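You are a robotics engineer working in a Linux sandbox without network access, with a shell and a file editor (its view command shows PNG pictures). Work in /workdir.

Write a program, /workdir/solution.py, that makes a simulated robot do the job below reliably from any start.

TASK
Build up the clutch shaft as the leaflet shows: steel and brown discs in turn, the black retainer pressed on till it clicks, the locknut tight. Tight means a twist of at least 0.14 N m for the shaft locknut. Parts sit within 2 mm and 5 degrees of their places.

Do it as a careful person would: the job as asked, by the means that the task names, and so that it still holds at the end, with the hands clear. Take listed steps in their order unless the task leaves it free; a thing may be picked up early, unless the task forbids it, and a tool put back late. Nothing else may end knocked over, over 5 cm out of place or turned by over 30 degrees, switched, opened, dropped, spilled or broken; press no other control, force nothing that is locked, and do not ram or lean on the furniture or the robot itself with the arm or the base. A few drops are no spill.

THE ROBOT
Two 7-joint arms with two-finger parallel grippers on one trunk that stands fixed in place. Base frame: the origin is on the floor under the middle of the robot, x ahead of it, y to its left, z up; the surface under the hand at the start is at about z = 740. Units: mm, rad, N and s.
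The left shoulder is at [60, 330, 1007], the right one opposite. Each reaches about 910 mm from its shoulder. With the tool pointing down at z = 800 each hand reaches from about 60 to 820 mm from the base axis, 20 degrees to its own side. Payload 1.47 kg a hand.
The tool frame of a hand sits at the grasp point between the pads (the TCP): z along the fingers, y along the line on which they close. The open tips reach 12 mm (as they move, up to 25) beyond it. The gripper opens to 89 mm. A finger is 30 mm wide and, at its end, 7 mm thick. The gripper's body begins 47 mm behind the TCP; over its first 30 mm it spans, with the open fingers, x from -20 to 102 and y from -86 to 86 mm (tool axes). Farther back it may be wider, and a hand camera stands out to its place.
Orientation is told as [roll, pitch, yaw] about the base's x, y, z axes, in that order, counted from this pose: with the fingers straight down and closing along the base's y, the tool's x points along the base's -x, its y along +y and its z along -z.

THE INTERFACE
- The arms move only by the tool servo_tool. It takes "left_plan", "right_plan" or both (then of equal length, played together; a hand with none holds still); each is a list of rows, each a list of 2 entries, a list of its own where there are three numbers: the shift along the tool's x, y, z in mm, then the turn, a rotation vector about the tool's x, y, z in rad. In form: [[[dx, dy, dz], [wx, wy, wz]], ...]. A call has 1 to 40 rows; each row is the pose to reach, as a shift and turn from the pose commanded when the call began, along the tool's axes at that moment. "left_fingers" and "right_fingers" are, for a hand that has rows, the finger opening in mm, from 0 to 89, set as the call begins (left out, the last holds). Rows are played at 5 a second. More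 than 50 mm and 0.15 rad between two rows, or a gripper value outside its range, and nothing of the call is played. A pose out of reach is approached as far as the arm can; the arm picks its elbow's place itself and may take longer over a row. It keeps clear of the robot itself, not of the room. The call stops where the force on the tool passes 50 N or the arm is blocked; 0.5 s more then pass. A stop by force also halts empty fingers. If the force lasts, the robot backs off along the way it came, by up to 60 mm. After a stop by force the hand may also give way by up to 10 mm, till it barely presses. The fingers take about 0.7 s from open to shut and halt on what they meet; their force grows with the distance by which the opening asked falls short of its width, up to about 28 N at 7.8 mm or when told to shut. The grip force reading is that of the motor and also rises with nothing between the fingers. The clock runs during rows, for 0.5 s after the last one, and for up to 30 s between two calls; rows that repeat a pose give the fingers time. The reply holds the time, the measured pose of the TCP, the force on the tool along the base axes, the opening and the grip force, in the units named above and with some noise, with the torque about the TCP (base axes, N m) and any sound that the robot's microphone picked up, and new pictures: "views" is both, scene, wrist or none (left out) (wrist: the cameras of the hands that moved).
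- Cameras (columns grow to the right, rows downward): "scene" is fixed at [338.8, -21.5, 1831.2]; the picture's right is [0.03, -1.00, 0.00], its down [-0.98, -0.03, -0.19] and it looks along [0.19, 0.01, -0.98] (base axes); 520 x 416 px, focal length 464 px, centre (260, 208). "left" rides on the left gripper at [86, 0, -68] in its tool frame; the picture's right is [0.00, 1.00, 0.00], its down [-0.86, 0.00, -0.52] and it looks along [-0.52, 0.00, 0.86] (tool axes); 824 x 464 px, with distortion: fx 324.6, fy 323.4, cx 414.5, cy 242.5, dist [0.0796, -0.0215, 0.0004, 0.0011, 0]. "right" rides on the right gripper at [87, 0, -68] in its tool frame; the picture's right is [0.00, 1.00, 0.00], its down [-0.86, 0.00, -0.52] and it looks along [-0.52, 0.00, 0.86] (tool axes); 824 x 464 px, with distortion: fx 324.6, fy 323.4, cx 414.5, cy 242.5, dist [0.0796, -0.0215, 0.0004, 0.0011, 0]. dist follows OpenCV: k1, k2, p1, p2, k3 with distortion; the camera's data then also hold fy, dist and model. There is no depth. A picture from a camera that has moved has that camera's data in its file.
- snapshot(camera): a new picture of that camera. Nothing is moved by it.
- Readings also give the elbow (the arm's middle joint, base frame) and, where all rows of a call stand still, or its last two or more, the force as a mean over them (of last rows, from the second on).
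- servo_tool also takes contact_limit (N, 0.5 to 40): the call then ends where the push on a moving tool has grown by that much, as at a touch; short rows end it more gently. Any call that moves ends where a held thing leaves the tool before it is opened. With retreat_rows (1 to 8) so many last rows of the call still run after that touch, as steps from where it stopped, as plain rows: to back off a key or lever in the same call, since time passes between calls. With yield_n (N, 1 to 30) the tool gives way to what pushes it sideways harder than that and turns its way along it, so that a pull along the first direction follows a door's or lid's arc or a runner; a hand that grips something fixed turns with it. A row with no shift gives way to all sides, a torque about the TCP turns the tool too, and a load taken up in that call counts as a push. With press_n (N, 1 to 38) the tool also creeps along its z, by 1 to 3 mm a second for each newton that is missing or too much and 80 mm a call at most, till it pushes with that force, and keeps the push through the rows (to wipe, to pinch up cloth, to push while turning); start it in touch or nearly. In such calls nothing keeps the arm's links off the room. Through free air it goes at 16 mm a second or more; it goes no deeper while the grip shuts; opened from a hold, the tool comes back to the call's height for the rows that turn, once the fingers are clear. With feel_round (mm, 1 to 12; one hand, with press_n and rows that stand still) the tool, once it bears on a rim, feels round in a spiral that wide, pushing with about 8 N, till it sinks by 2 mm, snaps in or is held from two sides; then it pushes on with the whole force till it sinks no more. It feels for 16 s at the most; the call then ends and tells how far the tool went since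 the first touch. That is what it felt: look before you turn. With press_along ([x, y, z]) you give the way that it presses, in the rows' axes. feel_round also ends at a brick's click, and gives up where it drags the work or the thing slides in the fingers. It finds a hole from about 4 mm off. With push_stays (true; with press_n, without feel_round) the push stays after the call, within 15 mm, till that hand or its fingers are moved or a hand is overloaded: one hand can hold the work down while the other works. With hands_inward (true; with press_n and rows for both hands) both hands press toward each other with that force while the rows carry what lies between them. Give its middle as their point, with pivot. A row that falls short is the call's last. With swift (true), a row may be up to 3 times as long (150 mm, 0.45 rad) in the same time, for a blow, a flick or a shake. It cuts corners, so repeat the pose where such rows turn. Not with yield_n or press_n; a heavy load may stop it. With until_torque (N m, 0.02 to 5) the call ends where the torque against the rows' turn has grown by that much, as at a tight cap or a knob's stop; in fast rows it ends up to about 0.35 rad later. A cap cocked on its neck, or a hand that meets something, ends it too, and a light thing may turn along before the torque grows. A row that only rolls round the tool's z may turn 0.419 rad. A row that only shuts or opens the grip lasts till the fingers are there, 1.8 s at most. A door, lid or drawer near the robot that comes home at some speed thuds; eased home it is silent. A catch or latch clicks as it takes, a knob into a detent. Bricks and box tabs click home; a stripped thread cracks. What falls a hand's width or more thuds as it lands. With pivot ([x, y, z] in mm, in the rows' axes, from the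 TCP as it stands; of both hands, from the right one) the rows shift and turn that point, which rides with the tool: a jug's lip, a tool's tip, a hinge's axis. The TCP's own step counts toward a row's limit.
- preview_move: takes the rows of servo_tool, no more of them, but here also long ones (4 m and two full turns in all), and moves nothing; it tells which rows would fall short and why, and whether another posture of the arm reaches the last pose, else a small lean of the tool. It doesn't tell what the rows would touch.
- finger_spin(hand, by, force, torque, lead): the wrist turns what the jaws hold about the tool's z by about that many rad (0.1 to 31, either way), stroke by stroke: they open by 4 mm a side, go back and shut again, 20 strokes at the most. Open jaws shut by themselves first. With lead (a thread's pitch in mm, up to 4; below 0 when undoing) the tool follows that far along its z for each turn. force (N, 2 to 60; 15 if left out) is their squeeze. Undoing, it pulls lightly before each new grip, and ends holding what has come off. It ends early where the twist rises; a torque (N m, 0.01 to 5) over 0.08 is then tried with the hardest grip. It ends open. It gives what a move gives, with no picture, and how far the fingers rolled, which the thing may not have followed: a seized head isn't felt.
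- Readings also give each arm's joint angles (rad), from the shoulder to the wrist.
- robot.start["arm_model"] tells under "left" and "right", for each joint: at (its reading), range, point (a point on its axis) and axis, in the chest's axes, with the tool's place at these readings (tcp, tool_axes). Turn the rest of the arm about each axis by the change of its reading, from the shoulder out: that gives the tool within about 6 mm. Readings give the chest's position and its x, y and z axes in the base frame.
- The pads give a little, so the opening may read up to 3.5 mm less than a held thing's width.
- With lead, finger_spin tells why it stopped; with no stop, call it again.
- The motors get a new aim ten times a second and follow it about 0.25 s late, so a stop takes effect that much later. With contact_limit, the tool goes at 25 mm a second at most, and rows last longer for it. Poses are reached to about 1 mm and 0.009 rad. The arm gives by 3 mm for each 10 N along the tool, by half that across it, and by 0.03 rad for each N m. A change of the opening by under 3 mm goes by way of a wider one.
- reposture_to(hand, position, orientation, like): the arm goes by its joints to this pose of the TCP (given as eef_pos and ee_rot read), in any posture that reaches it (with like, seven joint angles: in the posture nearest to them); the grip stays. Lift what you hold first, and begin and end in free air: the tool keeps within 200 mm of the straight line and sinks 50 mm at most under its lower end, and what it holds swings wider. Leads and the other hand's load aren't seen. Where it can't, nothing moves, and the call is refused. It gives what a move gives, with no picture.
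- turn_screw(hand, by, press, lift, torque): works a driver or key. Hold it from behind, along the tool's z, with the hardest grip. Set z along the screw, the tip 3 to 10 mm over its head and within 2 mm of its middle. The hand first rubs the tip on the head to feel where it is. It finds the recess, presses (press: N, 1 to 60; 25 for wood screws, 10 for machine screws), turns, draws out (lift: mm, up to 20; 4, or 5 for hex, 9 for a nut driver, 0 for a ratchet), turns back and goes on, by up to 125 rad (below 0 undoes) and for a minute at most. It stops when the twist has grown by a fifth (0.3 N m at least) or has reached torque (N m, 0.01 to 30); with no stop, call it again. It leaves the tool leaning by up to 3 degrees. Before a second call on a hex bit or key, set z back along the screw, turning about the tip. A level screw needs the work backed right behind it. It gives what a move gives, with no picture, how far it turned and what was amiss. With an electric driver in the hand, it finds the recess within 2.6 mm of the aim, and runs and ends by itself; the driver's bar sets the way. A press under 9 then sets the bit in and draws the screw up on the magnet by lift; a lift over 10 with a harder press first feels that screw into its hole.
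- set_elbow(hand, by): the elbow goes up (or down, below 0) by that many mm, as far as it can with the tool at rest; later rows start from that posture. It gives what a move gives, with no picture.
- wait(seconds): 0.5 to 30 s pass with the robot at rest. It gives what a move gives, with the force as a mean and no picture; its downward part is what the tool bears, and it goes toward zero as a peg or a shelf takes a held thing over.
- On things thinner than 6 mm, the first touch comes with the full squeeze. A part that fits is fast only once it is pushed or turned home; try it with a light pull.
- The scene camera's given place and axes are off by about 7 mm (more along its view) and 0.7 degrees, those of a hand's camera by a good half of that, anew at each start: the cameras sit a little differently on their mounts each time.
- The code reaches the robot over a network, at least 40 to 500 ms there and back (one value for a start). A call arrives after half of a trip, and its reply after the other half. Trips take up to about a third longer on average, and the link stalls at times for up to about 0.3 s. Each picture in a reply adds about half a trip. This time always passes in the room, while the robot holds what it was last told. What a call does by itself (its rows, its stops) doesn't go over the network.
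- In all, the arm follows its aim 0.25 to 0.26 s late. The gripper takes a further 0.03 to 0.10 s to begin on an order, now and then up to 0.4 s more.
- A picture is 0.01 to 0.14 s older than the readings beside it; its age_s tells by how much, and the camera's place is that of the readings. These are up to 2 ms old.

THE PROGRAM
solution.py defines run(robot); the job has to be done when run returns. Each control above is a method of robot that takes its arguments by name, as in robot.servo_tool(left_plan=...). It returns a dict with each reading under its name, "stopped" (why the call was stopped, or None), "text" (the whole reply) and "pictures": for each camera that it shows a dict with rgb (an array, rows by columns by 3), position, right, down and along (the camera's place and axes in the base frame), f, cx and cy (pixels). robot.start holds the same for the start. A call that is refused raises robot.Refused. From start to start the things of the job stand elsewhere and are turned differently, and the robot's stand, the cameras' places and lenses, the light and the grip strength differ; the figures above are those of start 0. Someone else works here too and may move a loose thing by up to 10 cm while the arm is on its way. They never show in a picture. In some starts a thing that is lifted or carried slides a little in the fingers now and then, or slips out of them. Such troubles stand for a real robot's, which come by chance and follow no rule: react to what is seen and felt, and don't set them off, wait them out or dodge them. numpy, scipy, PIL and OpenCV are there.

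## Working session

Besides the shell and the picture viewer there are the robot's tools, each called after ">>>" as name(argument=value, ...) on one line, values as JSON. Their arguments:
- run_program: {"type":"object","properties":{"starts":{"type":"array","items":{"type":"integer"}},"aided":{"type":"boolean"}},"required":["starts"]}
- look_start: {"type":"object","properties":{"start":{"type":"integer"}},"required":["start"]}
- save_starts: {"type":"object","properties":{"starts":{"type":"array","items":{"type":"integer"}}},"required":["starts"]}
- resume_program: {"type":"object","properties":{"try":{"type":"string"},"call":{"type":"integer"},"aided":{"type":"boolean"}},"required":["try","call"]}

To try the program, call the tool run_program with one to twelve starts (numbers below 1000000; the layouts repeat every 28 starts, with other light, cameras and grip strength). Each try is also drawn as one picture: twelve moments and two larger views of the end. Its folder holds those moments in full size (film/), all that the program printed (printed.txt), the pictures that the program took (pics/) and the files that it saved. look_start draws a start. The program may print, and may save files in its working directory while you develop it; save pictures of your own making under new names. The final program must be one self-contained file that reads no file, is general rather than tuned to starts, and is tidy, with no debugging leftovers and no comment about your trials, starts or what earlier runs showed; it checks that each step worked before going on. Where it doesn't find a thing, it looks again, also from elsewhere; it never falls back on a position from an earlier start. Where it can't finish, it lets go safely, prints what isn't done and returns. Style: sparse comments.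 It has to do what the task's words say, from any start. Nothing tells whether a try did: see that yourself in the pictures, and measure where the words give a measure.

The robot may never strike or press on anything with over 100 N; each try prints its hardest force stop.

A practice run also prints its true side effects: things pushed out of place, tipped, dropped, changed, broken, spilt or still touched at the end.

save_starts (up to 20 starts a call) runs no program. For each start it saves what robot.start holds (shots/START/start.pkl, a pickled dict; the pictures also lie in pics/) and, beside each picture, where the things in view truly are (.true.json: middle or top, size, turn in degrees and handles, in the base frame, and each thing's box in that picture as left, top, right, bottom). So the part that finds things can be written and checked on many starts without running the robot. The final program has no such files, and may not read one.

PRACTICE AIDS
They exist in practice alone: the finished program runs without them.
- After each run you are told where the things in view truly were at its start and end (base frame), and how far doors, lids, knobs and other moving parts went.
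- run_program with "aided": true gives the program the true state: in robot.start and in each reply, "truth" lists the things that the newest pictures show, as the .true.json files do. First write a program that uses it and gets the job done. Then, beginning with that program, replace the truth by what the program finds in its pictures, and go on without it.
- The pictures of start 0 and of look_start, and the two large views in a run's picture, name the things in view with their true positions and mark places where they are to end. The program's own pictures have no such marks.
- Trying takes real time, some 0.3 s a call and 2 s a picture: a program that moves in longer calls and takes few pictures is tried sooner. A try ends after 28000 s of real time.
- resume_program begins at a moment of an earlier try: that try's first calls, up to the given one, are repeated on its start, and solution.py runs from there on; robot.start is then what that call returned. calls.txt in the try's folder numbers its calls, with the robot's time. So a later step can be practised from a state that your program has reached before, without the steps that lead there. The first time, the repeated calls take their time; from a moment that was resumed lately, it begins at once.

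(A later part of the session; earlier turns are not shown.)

View /workdir/runs/045_start223/film.png

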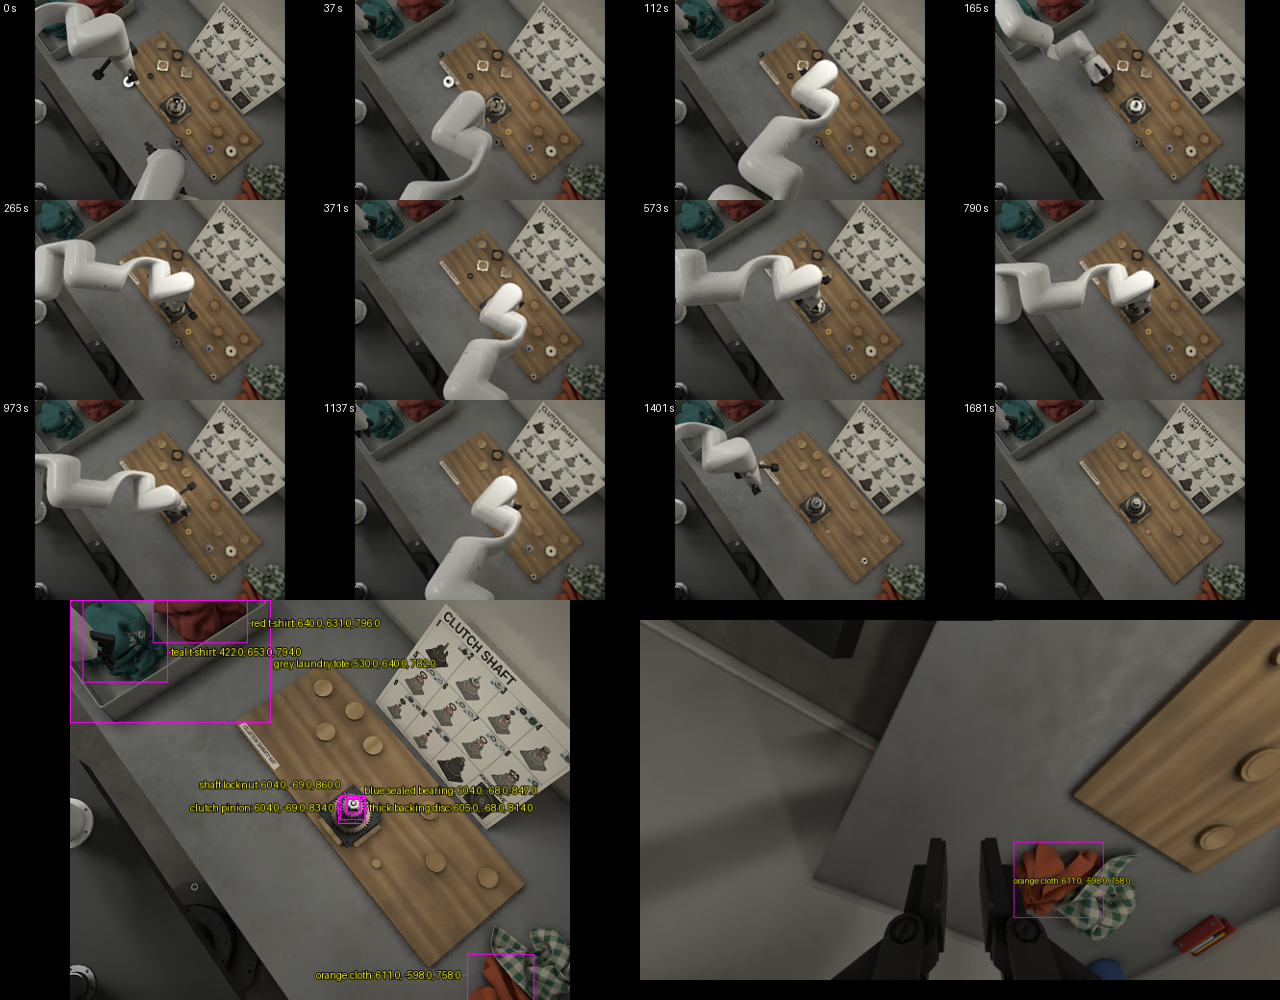

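View /workdir/runs/045_start222/film.png

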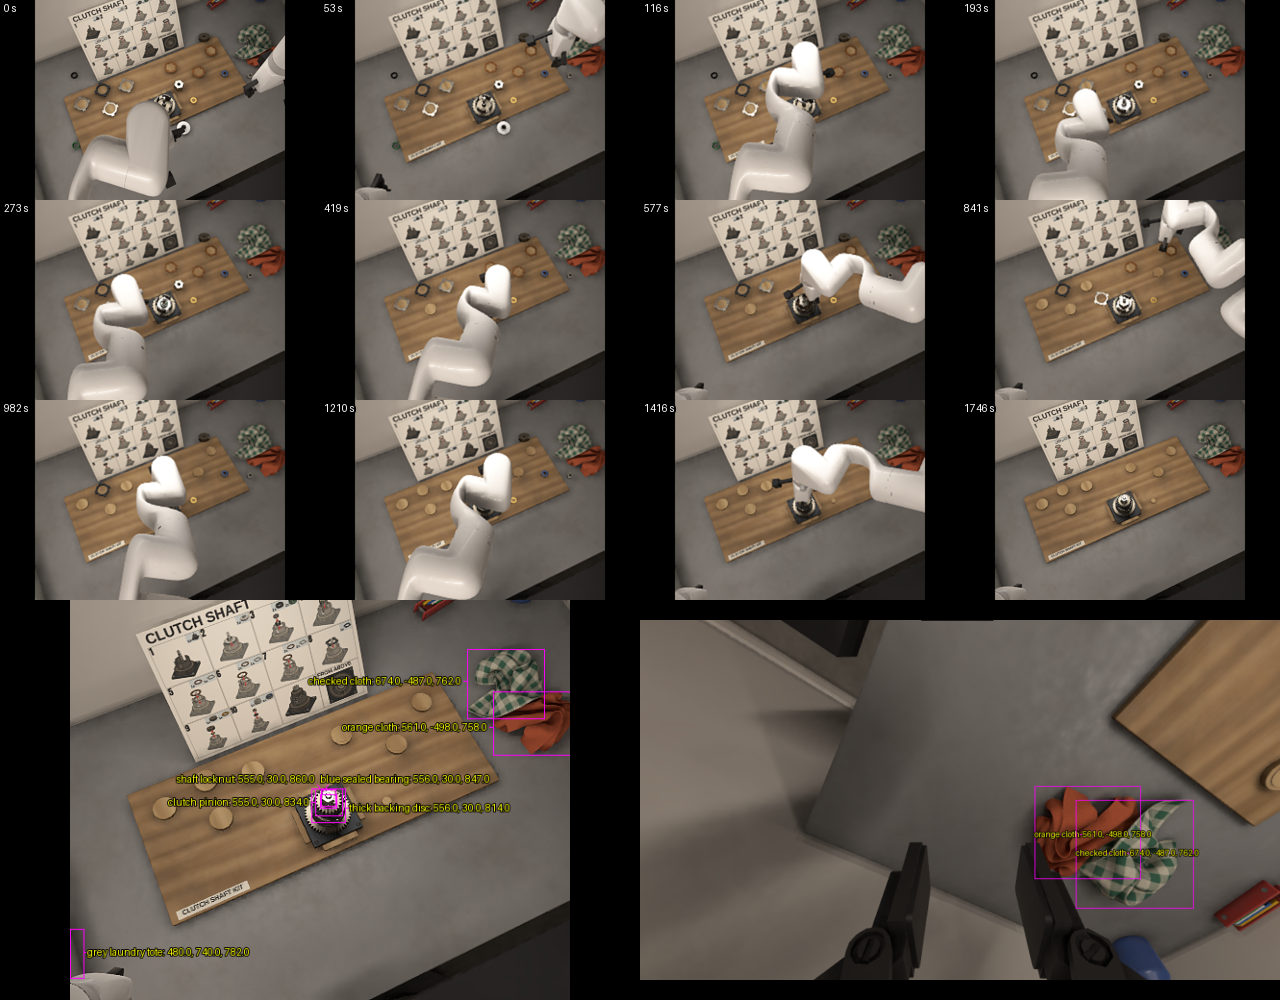

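View /workdir/runs/045_start218/film.png

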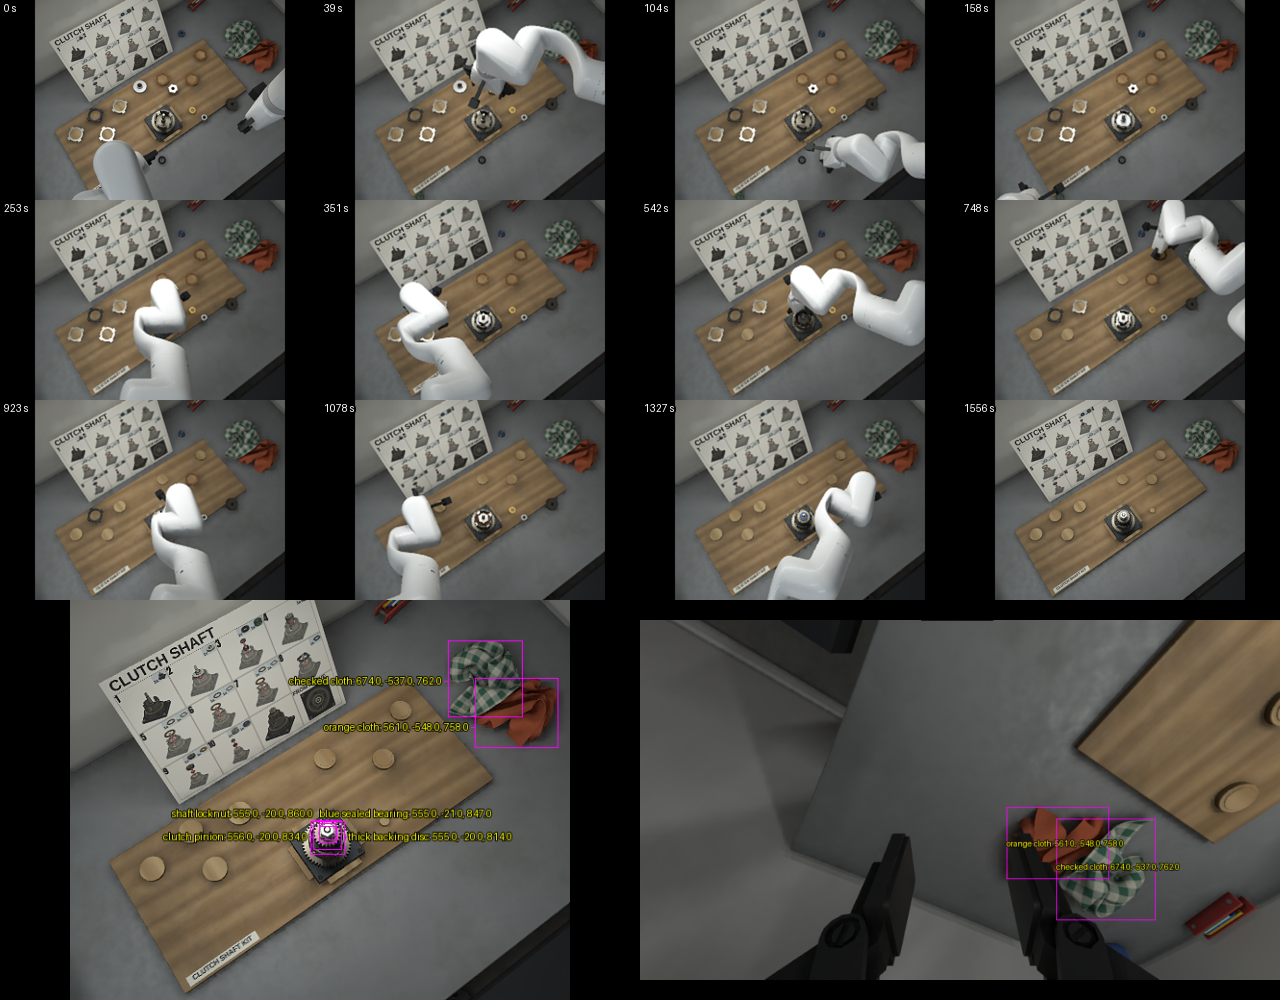

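View /workdir/runs/045_start211/film.png

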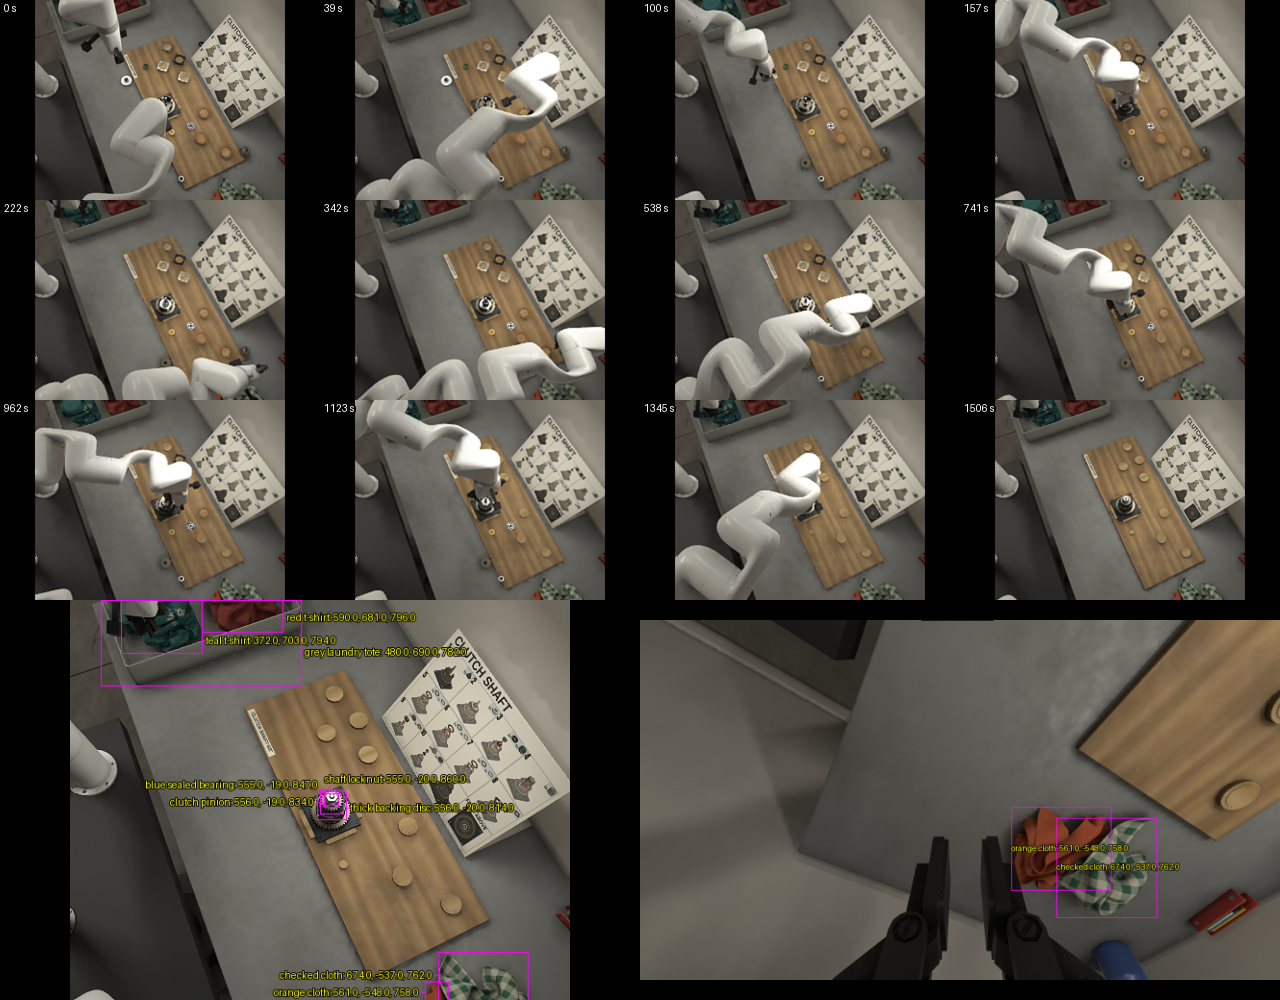

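```bash
cd /workdir; ls runs/045_start223 | head; head -c 1200 runs/045_start223/calls.txt; echo; echo ...; grep -n -i -E "snap|click|thud|crack|heard" runs/045_start223/calls.txt | cut -c1-250 | head; grep -n finger_spin runs/045_start223/calls.txt | cut -c1-300; grep -n -i -E "snap|click|torque" solution.py
```

```text
calls.txt
film
film.png
pics
printed.txt
solution.py
1 2.3 s reposture_to
2 4.9 s reposture_to
3 7.8 s servo_tool
4 7.9 s snapshot
5 9.9 s servo_tool
6 10.0 s snapshot
7 12.8 s servo_tool
8 12.9 s snapshot
9 15.8 s servo_tool
10 16.0 s snapshot
11 18.5 s servo_tool
12 18.7 s snapshot
13 20.6 s servo_tool
14 20.8 s snapshot
15 23.9 s servo_tool
16 24.1 s snapshot
17 27.1 s servo_tool
18 27.2 s snapshot
19 31.4 s servo_tool
20 35.2 s servo_tool
21 35.3 s snapshot
22 37.4 s servo_tool
23 37.6 s snapshot
24 40.2 s servo_tool
25 40.3 s snapshot
26 43.1 s servo_tool
27 43.2 s snapshot
28 45.0 s servo_tool
29 45.1 s snapshot
30 47.2 s servo_tool
31 47.4 s snapshot
32 50.6 s servo_tool
33 50.7 s snapshot
34 53.7 s servo_tool
35 53.8 s snapshot
36 58.1 s servo_tool
37 88.2 s preview_move
38 89.3 s servo_tool
39 89.5 s preview_move
40 93.4 s servo_tool
41 93.6 s snapshot
42 93.9 s preview_move
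43 95.7 s servo_tool
44 95.8 s snapshot
45 97.0 s preview_move
46 100.7 s servo_tool
47 100.9 s snapshot
48 102.1 s servo_tool
49 104.4 s servo_tool
50 106.1 s servo_tool
51 108.3 s servo_tool
52 108.5 s preview_move
53 112.2 s servo_tool
54 112.4 s snapshot
55 112.7 s preview_move
56 113.8 s servo_tool
57 122.5 s servo_tool
58 124.0 s servo_tool
59 125.
...
4:4 7.9 s snapshot
6:6 10.0 s snapshot
8:8 12.9 s snapshot
10:10 16.0 s snapshot
12:12 18.7 s snapshot
14:14 20.8 s snapshot
16:16 24.1 s snapshot
18:18 27.2 s snapshot
21:21 35.3 s snapshot
23:23 37.6 s snapshot
953:953 1515.5 s finger_spin
961:961 1576.0 s finger_spin
969:969 1637.0 s finger_spin
977:977 1664.0 s finger_spin
267:        picture = self.robot.snapshot(camera=self.name)["pictures"][self.name]
647:def snap(shape, edges, T, views, reaches, blockers=(), prior=None):
731:    T = snap(shape, shape.rough, T, views, (2.5, 1.8, 1.2), blockers, prior)
737:    return Sighting(shape, snap(shape, shape.edges, T, views, (1.2, 0.8, 0.5, 0.4), blockers, prior), views, blockers)
873:        T = snap(BASKET, BASKET.edges, shifted(poses[k], shifts[n]), near, (3, 2, 1.2, 0.8, 0.5))
881:    return snap(BOARD, BOARD.edges, T, views, (4, 2, 1), prior=(T, np.eye(3), [2, 2, 0.01, 1e-4, 1e-4, 0.02]))
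941:        T = snap(shape, shape.edges, T, views, (1.2, 0.8, 0.5, 0.4), blockers, (guess, np.eye(3), spread))
1248:NUT_TORQUE, SPLINE_PLAY, ATTEMPTS = 0.25, 0.135, 24
1593:        pose = settled(Sighting(shape, snap(shape, shape.edges, part.pose, views + [view], (1.2, 0.8, 0.5), blockers),
1628:        fits = [Sighting(shape, snap(shape, shape.edges, guess, [view], (1.5, 1, 0.6, 0.4), prior=(
1642:                load.pose = inverse(view.tool) @ snap(shape, shape.edges, pose, [view], (1, 0.6, 0.4), prior=loosely)
1686:        self.basket = snap(BASKET, BASKET.edges, self.basket, [view], (1.5, 1, 0.6, 0.4), blockers,
1695:        hub = snap(HUB, HUB.edges, hub, [view], (0.8, 0.6, 0.4), blockers,
1759:        disc = snap(shape, shape.edges, guess, [view], (0.7, 0.5, 0.4), shaft,
1763:        hub = snap(HUB, HUB.edges, self.hub, [view], (0.8, 0.6, 0.4), blockers,
1845:        disc = snap(BROWN, BROWN.edges, disc, [view], (1.2, 0.8, 0.5), blockers,
1905:            if excess < 1.6 and (step.shape is not RETAINER or any("snap" in arm.heard for arm in self.arms)):
1938:            how = dict(by=-10, lead=-1.5) if tight else dict(by=12, lead=1.5, torque=NUT_TORQUE)
1939:            tight = "rose to the torque" in arm.call("finger_spin", hand=arm.name, **how)["text"] and not tight
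```

```bash
cd /workdir; sed -n 1870,2021p solution.py; for d in runs/04[345]_*; do echo $d $(cmp $d/solution.py solution.py && echo same) spins=$(grep -c finger_spin $d/calls.txt) "$(tail -1 $d/printed.txt)"; done; grep -h "Trying again" runs/04[345]_*/printed.txt | sort | uniq -c; grep -L "Trying again" runs/04[345]_*/printed.txt; grep -l slipped runs/04[345]_*/printed.txt
```

```text
        print("A brown disc is on its seat, but could not be centred in its play.")

    def stand_over_shaft(self, opening, yaws=ANY_YAW):
        self.withdraw()
        arm, (start,) = self.reach_any([[tool_pose([*self.basket[:2, 3], SHAFT_Z + 38], yaw)] for yaw in yaws], opening)
        return arm, start

    def reach_any(self, choices, opening):
        for arm, poses in self.reachable(choices):
            self.use(arm)
            if self.travel(arm, poses[0], opening, then=poses[1:]):
                return arm, poses
        raise Mishap("neither hand gets there")

    def round_shaft(self, place, within=12):
        return np.linalg.norm(place[:2] - self.basket[:2, 3]) < within

    def over_shaft(self, arm):
        return self.round_shaft(arm.aim[:3, 3], 25)

    def withdraw(self):
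        """Lifts the hand straight off the shaft."""
        arm = self.arm
        if self.over_shaft(arm) and arm.aim[2, 3] < SHAFT_Z + 36:
            arm.move(shifted(arm.aim, (SHAFT_Z + 38 - arm.aim[2, 3]) * UP), step=15)

    def press_home(self, step):
        """Presses a part onto its seat. Returns by how much its top is then too high."""
        if step.shape in DISCS:
            return self.press_disc_home(step)
        if step.shape is NUT:
            return self.tighten(step)
        top = BOARD_Z + step.seat + step.shape.height
        for attempt in range(4):
            excess = self.press_on_shaft(step, (12 if step.shape is RETAINER else 5) + 4 * attempt) - top
            if excess < 1.6 and (step.shape is not RETAINER or any("snap" in arm.heard for arm in self.arms)):
                break
        else:
            excess = self.press_on_shaft(step, 2) - top
        self.withdraw()
        return excess

    def press_disc_home(self, step):
        """The same for a disc, which may hang askew. The fingers cannot get quite down to the lowest ones."""
        top = max(BOARD_Z + step.seat + step.shape.height, LOWEST_TCP - 24)
        above = self.press_on_hub(32, 3)
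        if above > 1.5:
            return HUB_Z + above - top
        wanted = 2 if top < LOWEST_TCP - 23 else 1
        for attempt in range(5):
            excess = self.press_through_slots(step, attempt % 2, 5 + 2 * attempt) - top
            wanted = wanted - 1 if abs(excess).max() < 1.6 else 2
            if not wanted or excess.min() < -1.6 and attempt or excess.max() > RIM_Z - top:
                break
        self.withdraw()
        return excess.max() if excess.max() > 1.6 else excess.min()

    def tighten(self, step):
        """Runs the locknut down with a fresh, upright hold every two turns, and back if it binds too early."""
        top, tight = BOARD_Z + step.seat + NUT.height, False
        for _ in range(16):
            excess, arm = self.press_on_shaft(step, 3) - top, self.arm
            if excess < -1.6 or tight and excess < 1.6:
                self.withdraw()
                return excess
            arm.grip(38)
            round_nut = frame([*self.basket[:2, 3], top + excess - 8 + tip_reach(26)], arm.aim[:3, :3])
            arm.move(round_nut, step=3, contact_limit=4)
            how = dict(by=-10, lead=-1.5) if tight else dict(by=12, lead=1.5, torque=NUT_TORQUE)
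            tight = "rose to the torque" in arm.call("finger_spin", hand=arm.name, **how)["text"] and not tight
            arm.resync()
            arm.grip(38)
        raise Trouble("the locknut does not come tight")

    def mount(self, step, chance):
        """Puts the held part on its seat. If it will not go down the shaft, it stays in the hand."""
        load = self.load
        for attempt in range(4):
            seat = self.hover(step, chance + 0.6 * attempt)
            if seat is None:
                break
            if self.insert(step, seat):
                self.let_go()
                self.lost_at = self.basket[:3, 3]
                if abs(self.press_home(step)) > 1.6:
                    raise Mishap(f"the {step.shape.name} is not on its seat")
                self.lost_at = None
                self.hub = seat @ load.pose if step.shape is HUB else self.hub
                return True
            load.arm.move(shifted(load.arm.aim, (SHAFT_Z + 12 - load.foot) * UP), step=10)
            self.check_load()
        return False

    def recover(self, step):
        """Looks for a part that was lost. Tells whether it has ended up on its seat."""
        near = self.round_shaft(self.lost_at, 130)
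        found = near and self.search_shaft(step) or self.search_around(step.shape, self.lost_at)
        excess = self.press_home(step) if near and not found else -np.inf
        if excess > 1.6:
            raise Mishap(f"the {step.shape.name} is stuck above its seat")
        self.lost_at = None
        return excess > -1.6

    def fit(self, step):
        self.unseen = []
        for attempt in range(ATTEMPTS):
            chance = 0.3 * min(attempt, 3)
            try:
                self.withdraw()
                if self.load:
                    self.set_down()
                if self.lost_at is not None and self.recover(step):
                    break
                if self.fetch(step, chance) and self.mount(step, chance):
                    break
            except Mishap as mishap:
                print(f"Trying again: {mishap}.")
        else:
            raise Trouble(f"the {step.shape.name} could not be fitted")
        self.ground.add(apply(self.seats(step)[0], solid(step.shape)))
        if step.shape is BROWN:
            self.centre_disc(step)

    def leave(self):
        """Lays down whatever is still held and takes the hand away."""
        if self.basket is None:
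            return
        with suppress(Mishap, Trouble):
            self.withdraw()
            if self.load:
                self.set_down()
        with suppress(Mishap):
            if self.load:
                self.arm.move(shifted(self.arm.aim, (TABLE_Z - self.load.foot) * UP), step=3, contact_limit=3)
                self.let_go()
                self.arm.move(raised(self.arm, self.arm.aim, 940), step=15)
        for _ in range(3):
            with suppress(Mishap, Trouble):
                return self.park(self.arm)


def run(robot):
    job = Job(robot)
    try:
        job.survey()
        while job.todo:
            job.fit(job.todo[0])
            job.todo.pop(0)
        print("The clutch shaft is built up and the locknut is tight.")
    except Exception as trouble:
        print(f"Not done: {trouble}. Still to fit: {', '.join(step.shape.name for step in job.todo)}.")
    job.leave()
runs/043_start173 same spins=4 The clutch shaft is built up and the locknut is tight.
runs/043_start174 same spins=4 The clutch shaft is built up and the locknut is tight.
runs/043_start180 same spins=4 The clutch shaft is built up and the locknut is tight.
runs/043_start183 same spins=4 The clutch shaft is built up and the locknut is tight.
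runs/044_start188 same spins=4 The clutch shaft is built up and the locknut is tight.
runs/044_start189 same spins=4 The clutch shaft is built up and the locknut is tight.
runs/044_start190 same spins=4 The clutch shaft is built up and the locknut is tight.
runs/044_start195 same spins=4 The clutch shaft is built up and the locknut is tight.
runs/045_start211 same spins=4 The clutch shaft is built up and the locknut is tight.
runs/045_start218 same spins=4 The clutch shaft is built up and the locknut is tight.
runs/045_start222 same spins=4 The clutch shaft is built up and the locknut is tight.
runs/045_start223 same spins=4 The clutch shaft is built up and the locknut is tight.
      1 Trying again: the backing disc slipped from the fingers.
      1 Trying again: the bearing is not where it was.
      1 Trying again: the bearing was not gripped as meant.
      1 Trying again: the fingers met something on their way to the bearing.
      2 Trying again: the hub is not where it was.
      1 Trying again: the hub slipped from the fingers.
      2 Trying again: the locknut is not where it was.
      2 Trying again: the locknut seems to have moved.
      1 Trying again: the piston is not where it was.
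      1 Trying again: the piston seems to have moved.
      1 Trying again: the spring is not on its seat.
      2 Trying again: the spring is not where it was.
      2 Trying again: the spring was not gripped as meant.
      4 Trying again: the steel disc slipped from the fingers.
      1 Trying again: the washer slipped from the fingers.
runs/044_start189/printed.txt
runs/045_start211/printed.txt
runs/043_start173/printed.txt
runs/044_start190/printed.txt
runs/045_start218/printed.txt
runs/045_start222/printed.txt
```

```bash
cd /workdir; cat dev/fv.py; ls runs/045_start223/pics | head -8; ls runs/045_start223/pics | grep png | wc -l; ls runs/045_start223/pics | grep png | sed -n 18,75p | tr '\n' ' '; awk '$2>150 && $2<380' runs/045_start223/calls.txt | grep -v preview | awk '{printf "%s:%s:%s ", $1,$2,substr($4,1,4)}'
```

```text
# fv.py RUN x,y,z radius names... -> m.png  (crops from a run's pics/)
import sys, json, numpy as np, cv2
d=sys.argv[1]; c=np.array(eval(sys.argv[2]),float); r=float(sys.argv[3]); ims=[]
import glob
for n in sys.argv[4:]:
    f=glob.glob(f'/workdir/runs/{d}/pics/{n}_*.png')[0]; j=json.load(open(f[:-4]+'.json')); im=cv2.imread(f)
    A=np.array([j['right'],j['down'],j['along']]); q=A@(c-np.array(j['position']))
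    K=np.array([[j['f'],0,j['cx']],[0,j.get('fy',j['f']),j['cy']],[0,0,1]])
    u=cv2.projectPoints(q[None],np.zeros(3),np.zeros(3),K,np.array(j.get('dist',[0]*5),float))[0].ravel()
    s=160/(r*j['f']/q[2]); M=np.array([[s,0,160-s*u[0]],[0,s,160-s*u[1]]])
    o=cv2.warpAffine(im,M,(320,320),flags=cv2.INTER_CUBIC); o=(255*(o/255)**.7).astype(np.uint8)
    cv2.putText(o,n,(4,16),0,.6,(255,255,0),2); ims.append(o)
while len(ims)%4: ims.append(ims[0]*0)
cv2.imwrite('/workdir/dev/m.png',np.vstack([np.hstack(ims[i:i+4]) for i in range(0,len(ims),4)]))
000_left.json
000_left.png
000_right.json
000_right.png
000_scene.json
000_scene.png
005_left.json
005_left.png
151
041_right.png 043_right.png 052_right.png 055_right.png 059_right.png 068_right.png 087_left.png 091_left.png 094_left.png 1000_right.png 100_left.png 113_right.png 116_right.png 122_left.png 125_left.png 130_left.png 133_left.png 136_left.png 140_left.png 144_left.png 150_left.png 158_left.png 191_left.png 195_left.png 199_left.png 208_right.png 211_right.png 214_right.png 217_right.png 222_right.png 226_right.png 229_right.png 232_right.png 235_right.png 240_right.png 255_left.png 258_left.png 261_left.png 269_left.png 286_right.png 289_right.png 292_right.png 300_right.png 316_left.png 319_left.png 322_left.png 333_left.png 337_left.png 344_left.png 351_left.png 401_right.png 404_right.png 407_right.png 416_right.png 420_right.png 427_right.png 431_right.png 476_right.png 76:150.2:snap 77:151.4:serv 78:153.7:serv 79:155.4:serv 80:157.4:serv 81:157.6:snap 83:161.2:serv 84:162.4:serv 85:164.8:serv 86:166.5:serv 87:168.9:serv 89:175.9:serv 91:179.3:serv 92:179.5:snap 94:182.0:serv 95:182.2:snap 97:187.0:serv 99:190.8:serv 100:190.9:snap 102:194.7:serv 103:194.8:snap 105:199.8:serv 106:201.3:serv 107:201.4:snap 109:204.3:serv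 110:204.4:snap 112:208.2:serv 113:208.3:snap 115:211.1:serv 116:211.2:snap 118:216.2:serv 119:218.7:serv 120:218.8:snap 121:221.8:serv 122:223.8:repo 124:225.9:serv 125:226.0:snap 126:227.4:serv 127:229.7:serv 128:231.4:serv 129:233.5:serv 131:236.6:serv 132:236.7:snap 134:238.2:serv 135:246.8:serv 136:251.1:serv 137:257.4:serv 138:258.4:serv 139:259.7:serv 140:261.4:serv 141:264.6:serv 142:265.7:serv 143:266.8:serv 144:268.3:serv 145:272.3:serv 146:273.6:serv 147:274.6:serv 148:276.1:serv 149:282.0:serv 150:283.7:serv 151:284.7:serv 152:286.2:serv 153:293.3:serv 154:295.1:serv 155:296.2:serv 156:297.7:serv 157:305.7:serv 158:307.7:serv 160:310.0:serv 161:310.2:snap 163:313.9:serv 164:314.1:snap 166:319.1:serv 167:321.5:serv 168:321.7:snap 170:327.4:serv 171:329.1:serv 173:333.2:serv 175:335.6:serv 176:335.7:snap 178:338.3:serv 179:338.5:snap 181:341.7:serv 182:341.8:snap 184:344.6:serv 185:344.8:snap 186:346.2:serv 187:348.3:repo 189:350.6:serv 190:350.7:snap 192:353.0:serv 193:353.2:snap 195:357.2:serv 196:357.4:snap 198:360.4:serv 199:360.5:snap 201:363.0:serv 202:363.1:snap 204:368.1:serv 205:371.0:serv 206:371.2:snap 208:377.1:serv 
```

```bash
cd /workdir/dev; python fv.py 045_start223 605,-70,815 70 130 133 136 140 144 150 158 191 195 199 208 211 214 217 222 226 229 232 235 240; cd ..; grep -n "heard" solution.py; awk '$1>=176 && $1<=250' runs/045_start223/calls.txt | grep -v preview | awk '{printf "%s:%s:%s ", $1,$2,substr($4,1,4)}'; ls runs/045_start223/pics | grep png | sort -n | sed -n 20,70p | tr '\n' ' '
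```

```text
110:        self.heard = ""
139:        self.heard += str(self.reading.get("heard", ""))
1905:            if excess < 1.6 and (step.shape is not RETAINER or any("snap" in arm.heard for arm in self.arms)):
176:335.7:snap 178:338.3:serv 179:338.5:snap 181:341.7:serv 182:341.8:snap 184:344.6:serv 185:344.8:snap 186:346.2:serv 187:348.3:repo 189:350.6:serv 190:350.7:snap 192:353.0:serv 193:353.2:snap 195:357.2:serv 196:357.4:snap 198:360.4:serv 199:360.5:snap 201:363.0:serv 202:363.1:snap 204:368.1:serv 205:371.0:serv 206:371.2:snap 208:377.1:serv 209:384.4:serv 210:386.3:serv 212:391.2:serv 213:393.9:serv 215:397.1:serv 216:398.6:serv 217:402.1:repo 219:404.0:serv 220:404.1:snap 222:407.1:serv 223:407.3:snap 225:410.8:serv 226:411.0:snap 227:412.2:serv 228:414.5:serv 229:416.2:serv 230:418.2:serv 232:421.3:serv 233:421.4:snap 235:422.9:serv 236:429.9:serv 237:439.6:serv 238:441.3:serv 239:442.3:serv 240:443.8:serv 241:445.4:serv 242:448.3:serv 243:449.4:serv 244:450.8:serv 246:454.7:serv 248:457.5:serv 249:457.7:snap 052_right.png 055_right.png 059_right.png 068_right.png 087_left.png 091_left.png 094_left.png 100_left.png 113_right.png 116_right.png 122_left.png 125_left.png 130_left.png 133_left.png 136_left.png 140_left.png 144_left.png 150_left.png 158_left.png 191_left.png 195_left.png 199_left.png 208_right.png 211_right.png 214_right.png 217_right.png 222_right.png 226_right.png 229_right.png 232_right.png 235_right.png 240_right.png 255_left.png 258_left.png 261_left.png 269_left.png 286_right.png 289_right.png 292_right.png 300_right.png 316_left.png 319_left.png 322_left.png 333_left.png 337_left.png 344_left.png 351_left.png 401_right.png 404_right.png 407_right.png 416_right.png 
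```

View /workdir/dev/m.png

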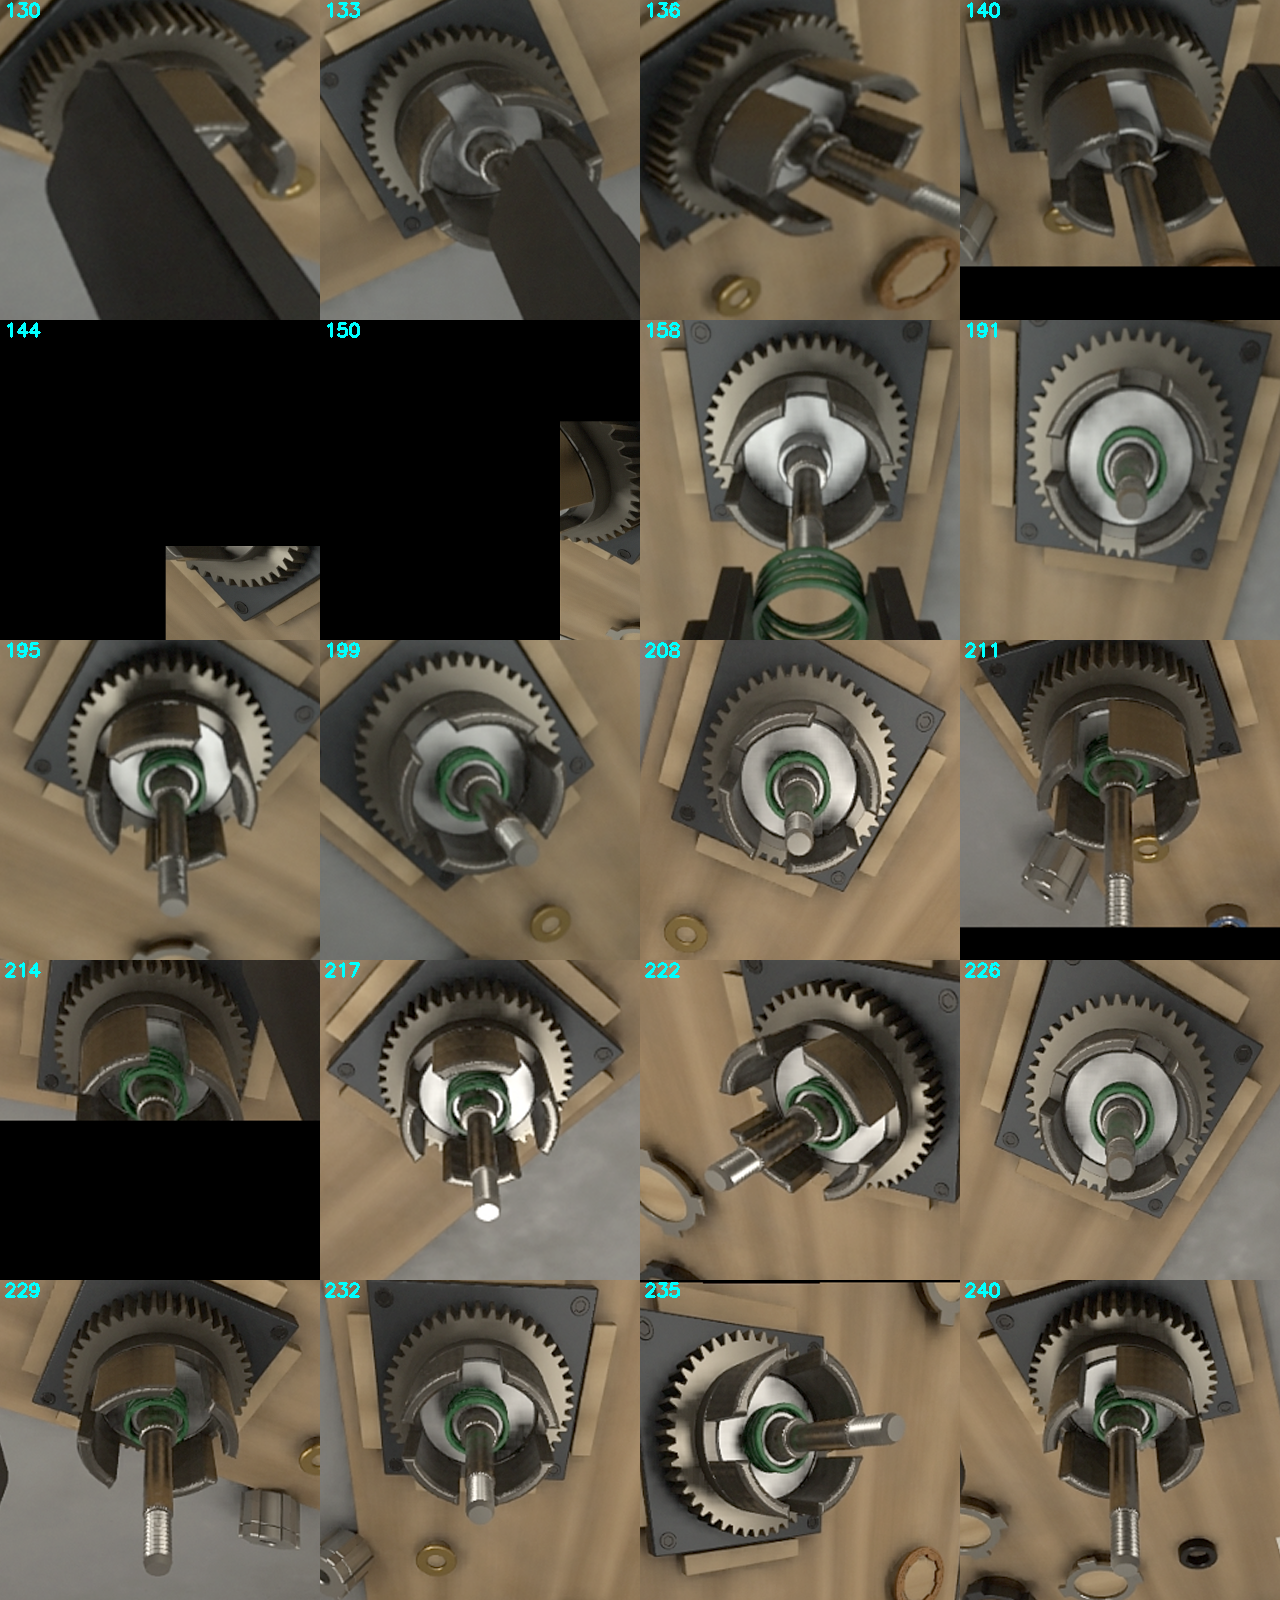

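```bash
cd /workdir/dev; python fv.py 045_start223 605,-70,815 60 269 300 333 337 344 351 416 420; cd ..; awk '$1>=235 && $1<=275' runs/045_start223/calls.txt | grep -v preview | awk '{printf "%s:%s:%s ", $1,$2,substr($4,1,4)}'; echo; grep -n -E "open\(|pickle|imwrite|truth|#D|TODO" solution.py; head -30 solution.py
```

```text
235:422.9:serv 236:429.9:serv 237:439.6:serv 238:441.3:serv 239:442.3:serv 240:443.8:serv 241:445.4:serv 242:448.3:serv 243:449.4:serv 244:450.8:serv 246:454.7:serv 248:457.5:serv 249:457.7:snap 251:459.5:serv 252:459.7:snap 254:462.6:serv 255:462.8:snap 256:464.0:serv 257:466.2:serv 258:467.9:serv 259:470.0:serv 261:473.2:serv 262:473.4:snap 264:474.9:serv 265:482.8:serv 266:484.4:serv 267:485.5:serv 268:486.6:serv 269:488.4:serv 270:491.5:serv 271:492.6:serv 272:493.8:serv 274:497.4:serv 
"""Builds up the clutch shaft. Units: mm, rad, N. Poses are 4 x 4 matrices in the base frame."""
from collections import namedtuple
from contextlib import suppress
from functools import cache, cached_property
from itertools import combinations, product

import cv2
import numpy as np
from scipy.ndimage import gaussian_filter1d
from scipy.spatial.transform import Rotation

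PI = np.pi
UP = np.array([0.0, 0.0, 1.0])
TOOL_DOWN = np.diag([-1.0, 1.0, -1.0])
SIDE = {"left": 1, "right": -1}
LEVELS = TABLE_Z, BOARD_Z, PEG_Z = 740.0, 752.0, 761.0
WRIST = 247.0


class Trouble(Exception):
    """A step that cannot be finished."""


class Mishap(Exception):
    """An attempt that went wrong and can be made again."""


# ---------------------------------------------------------------- geometry

def unit(v):
```

View /workdir/dev/m.png

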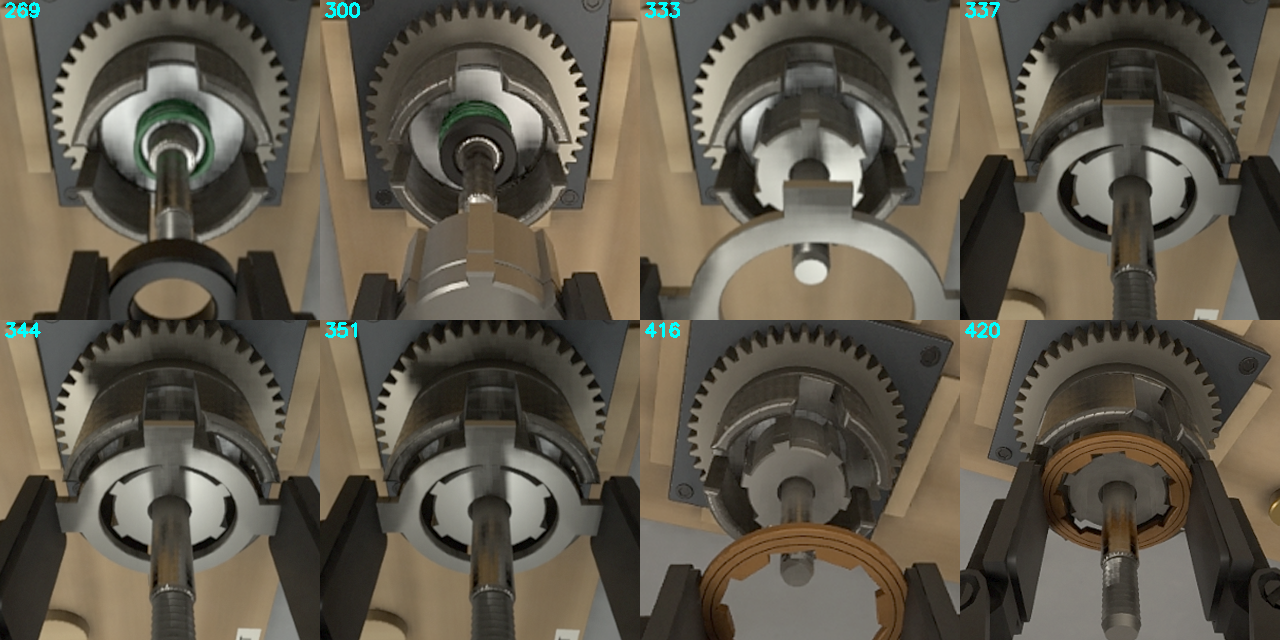

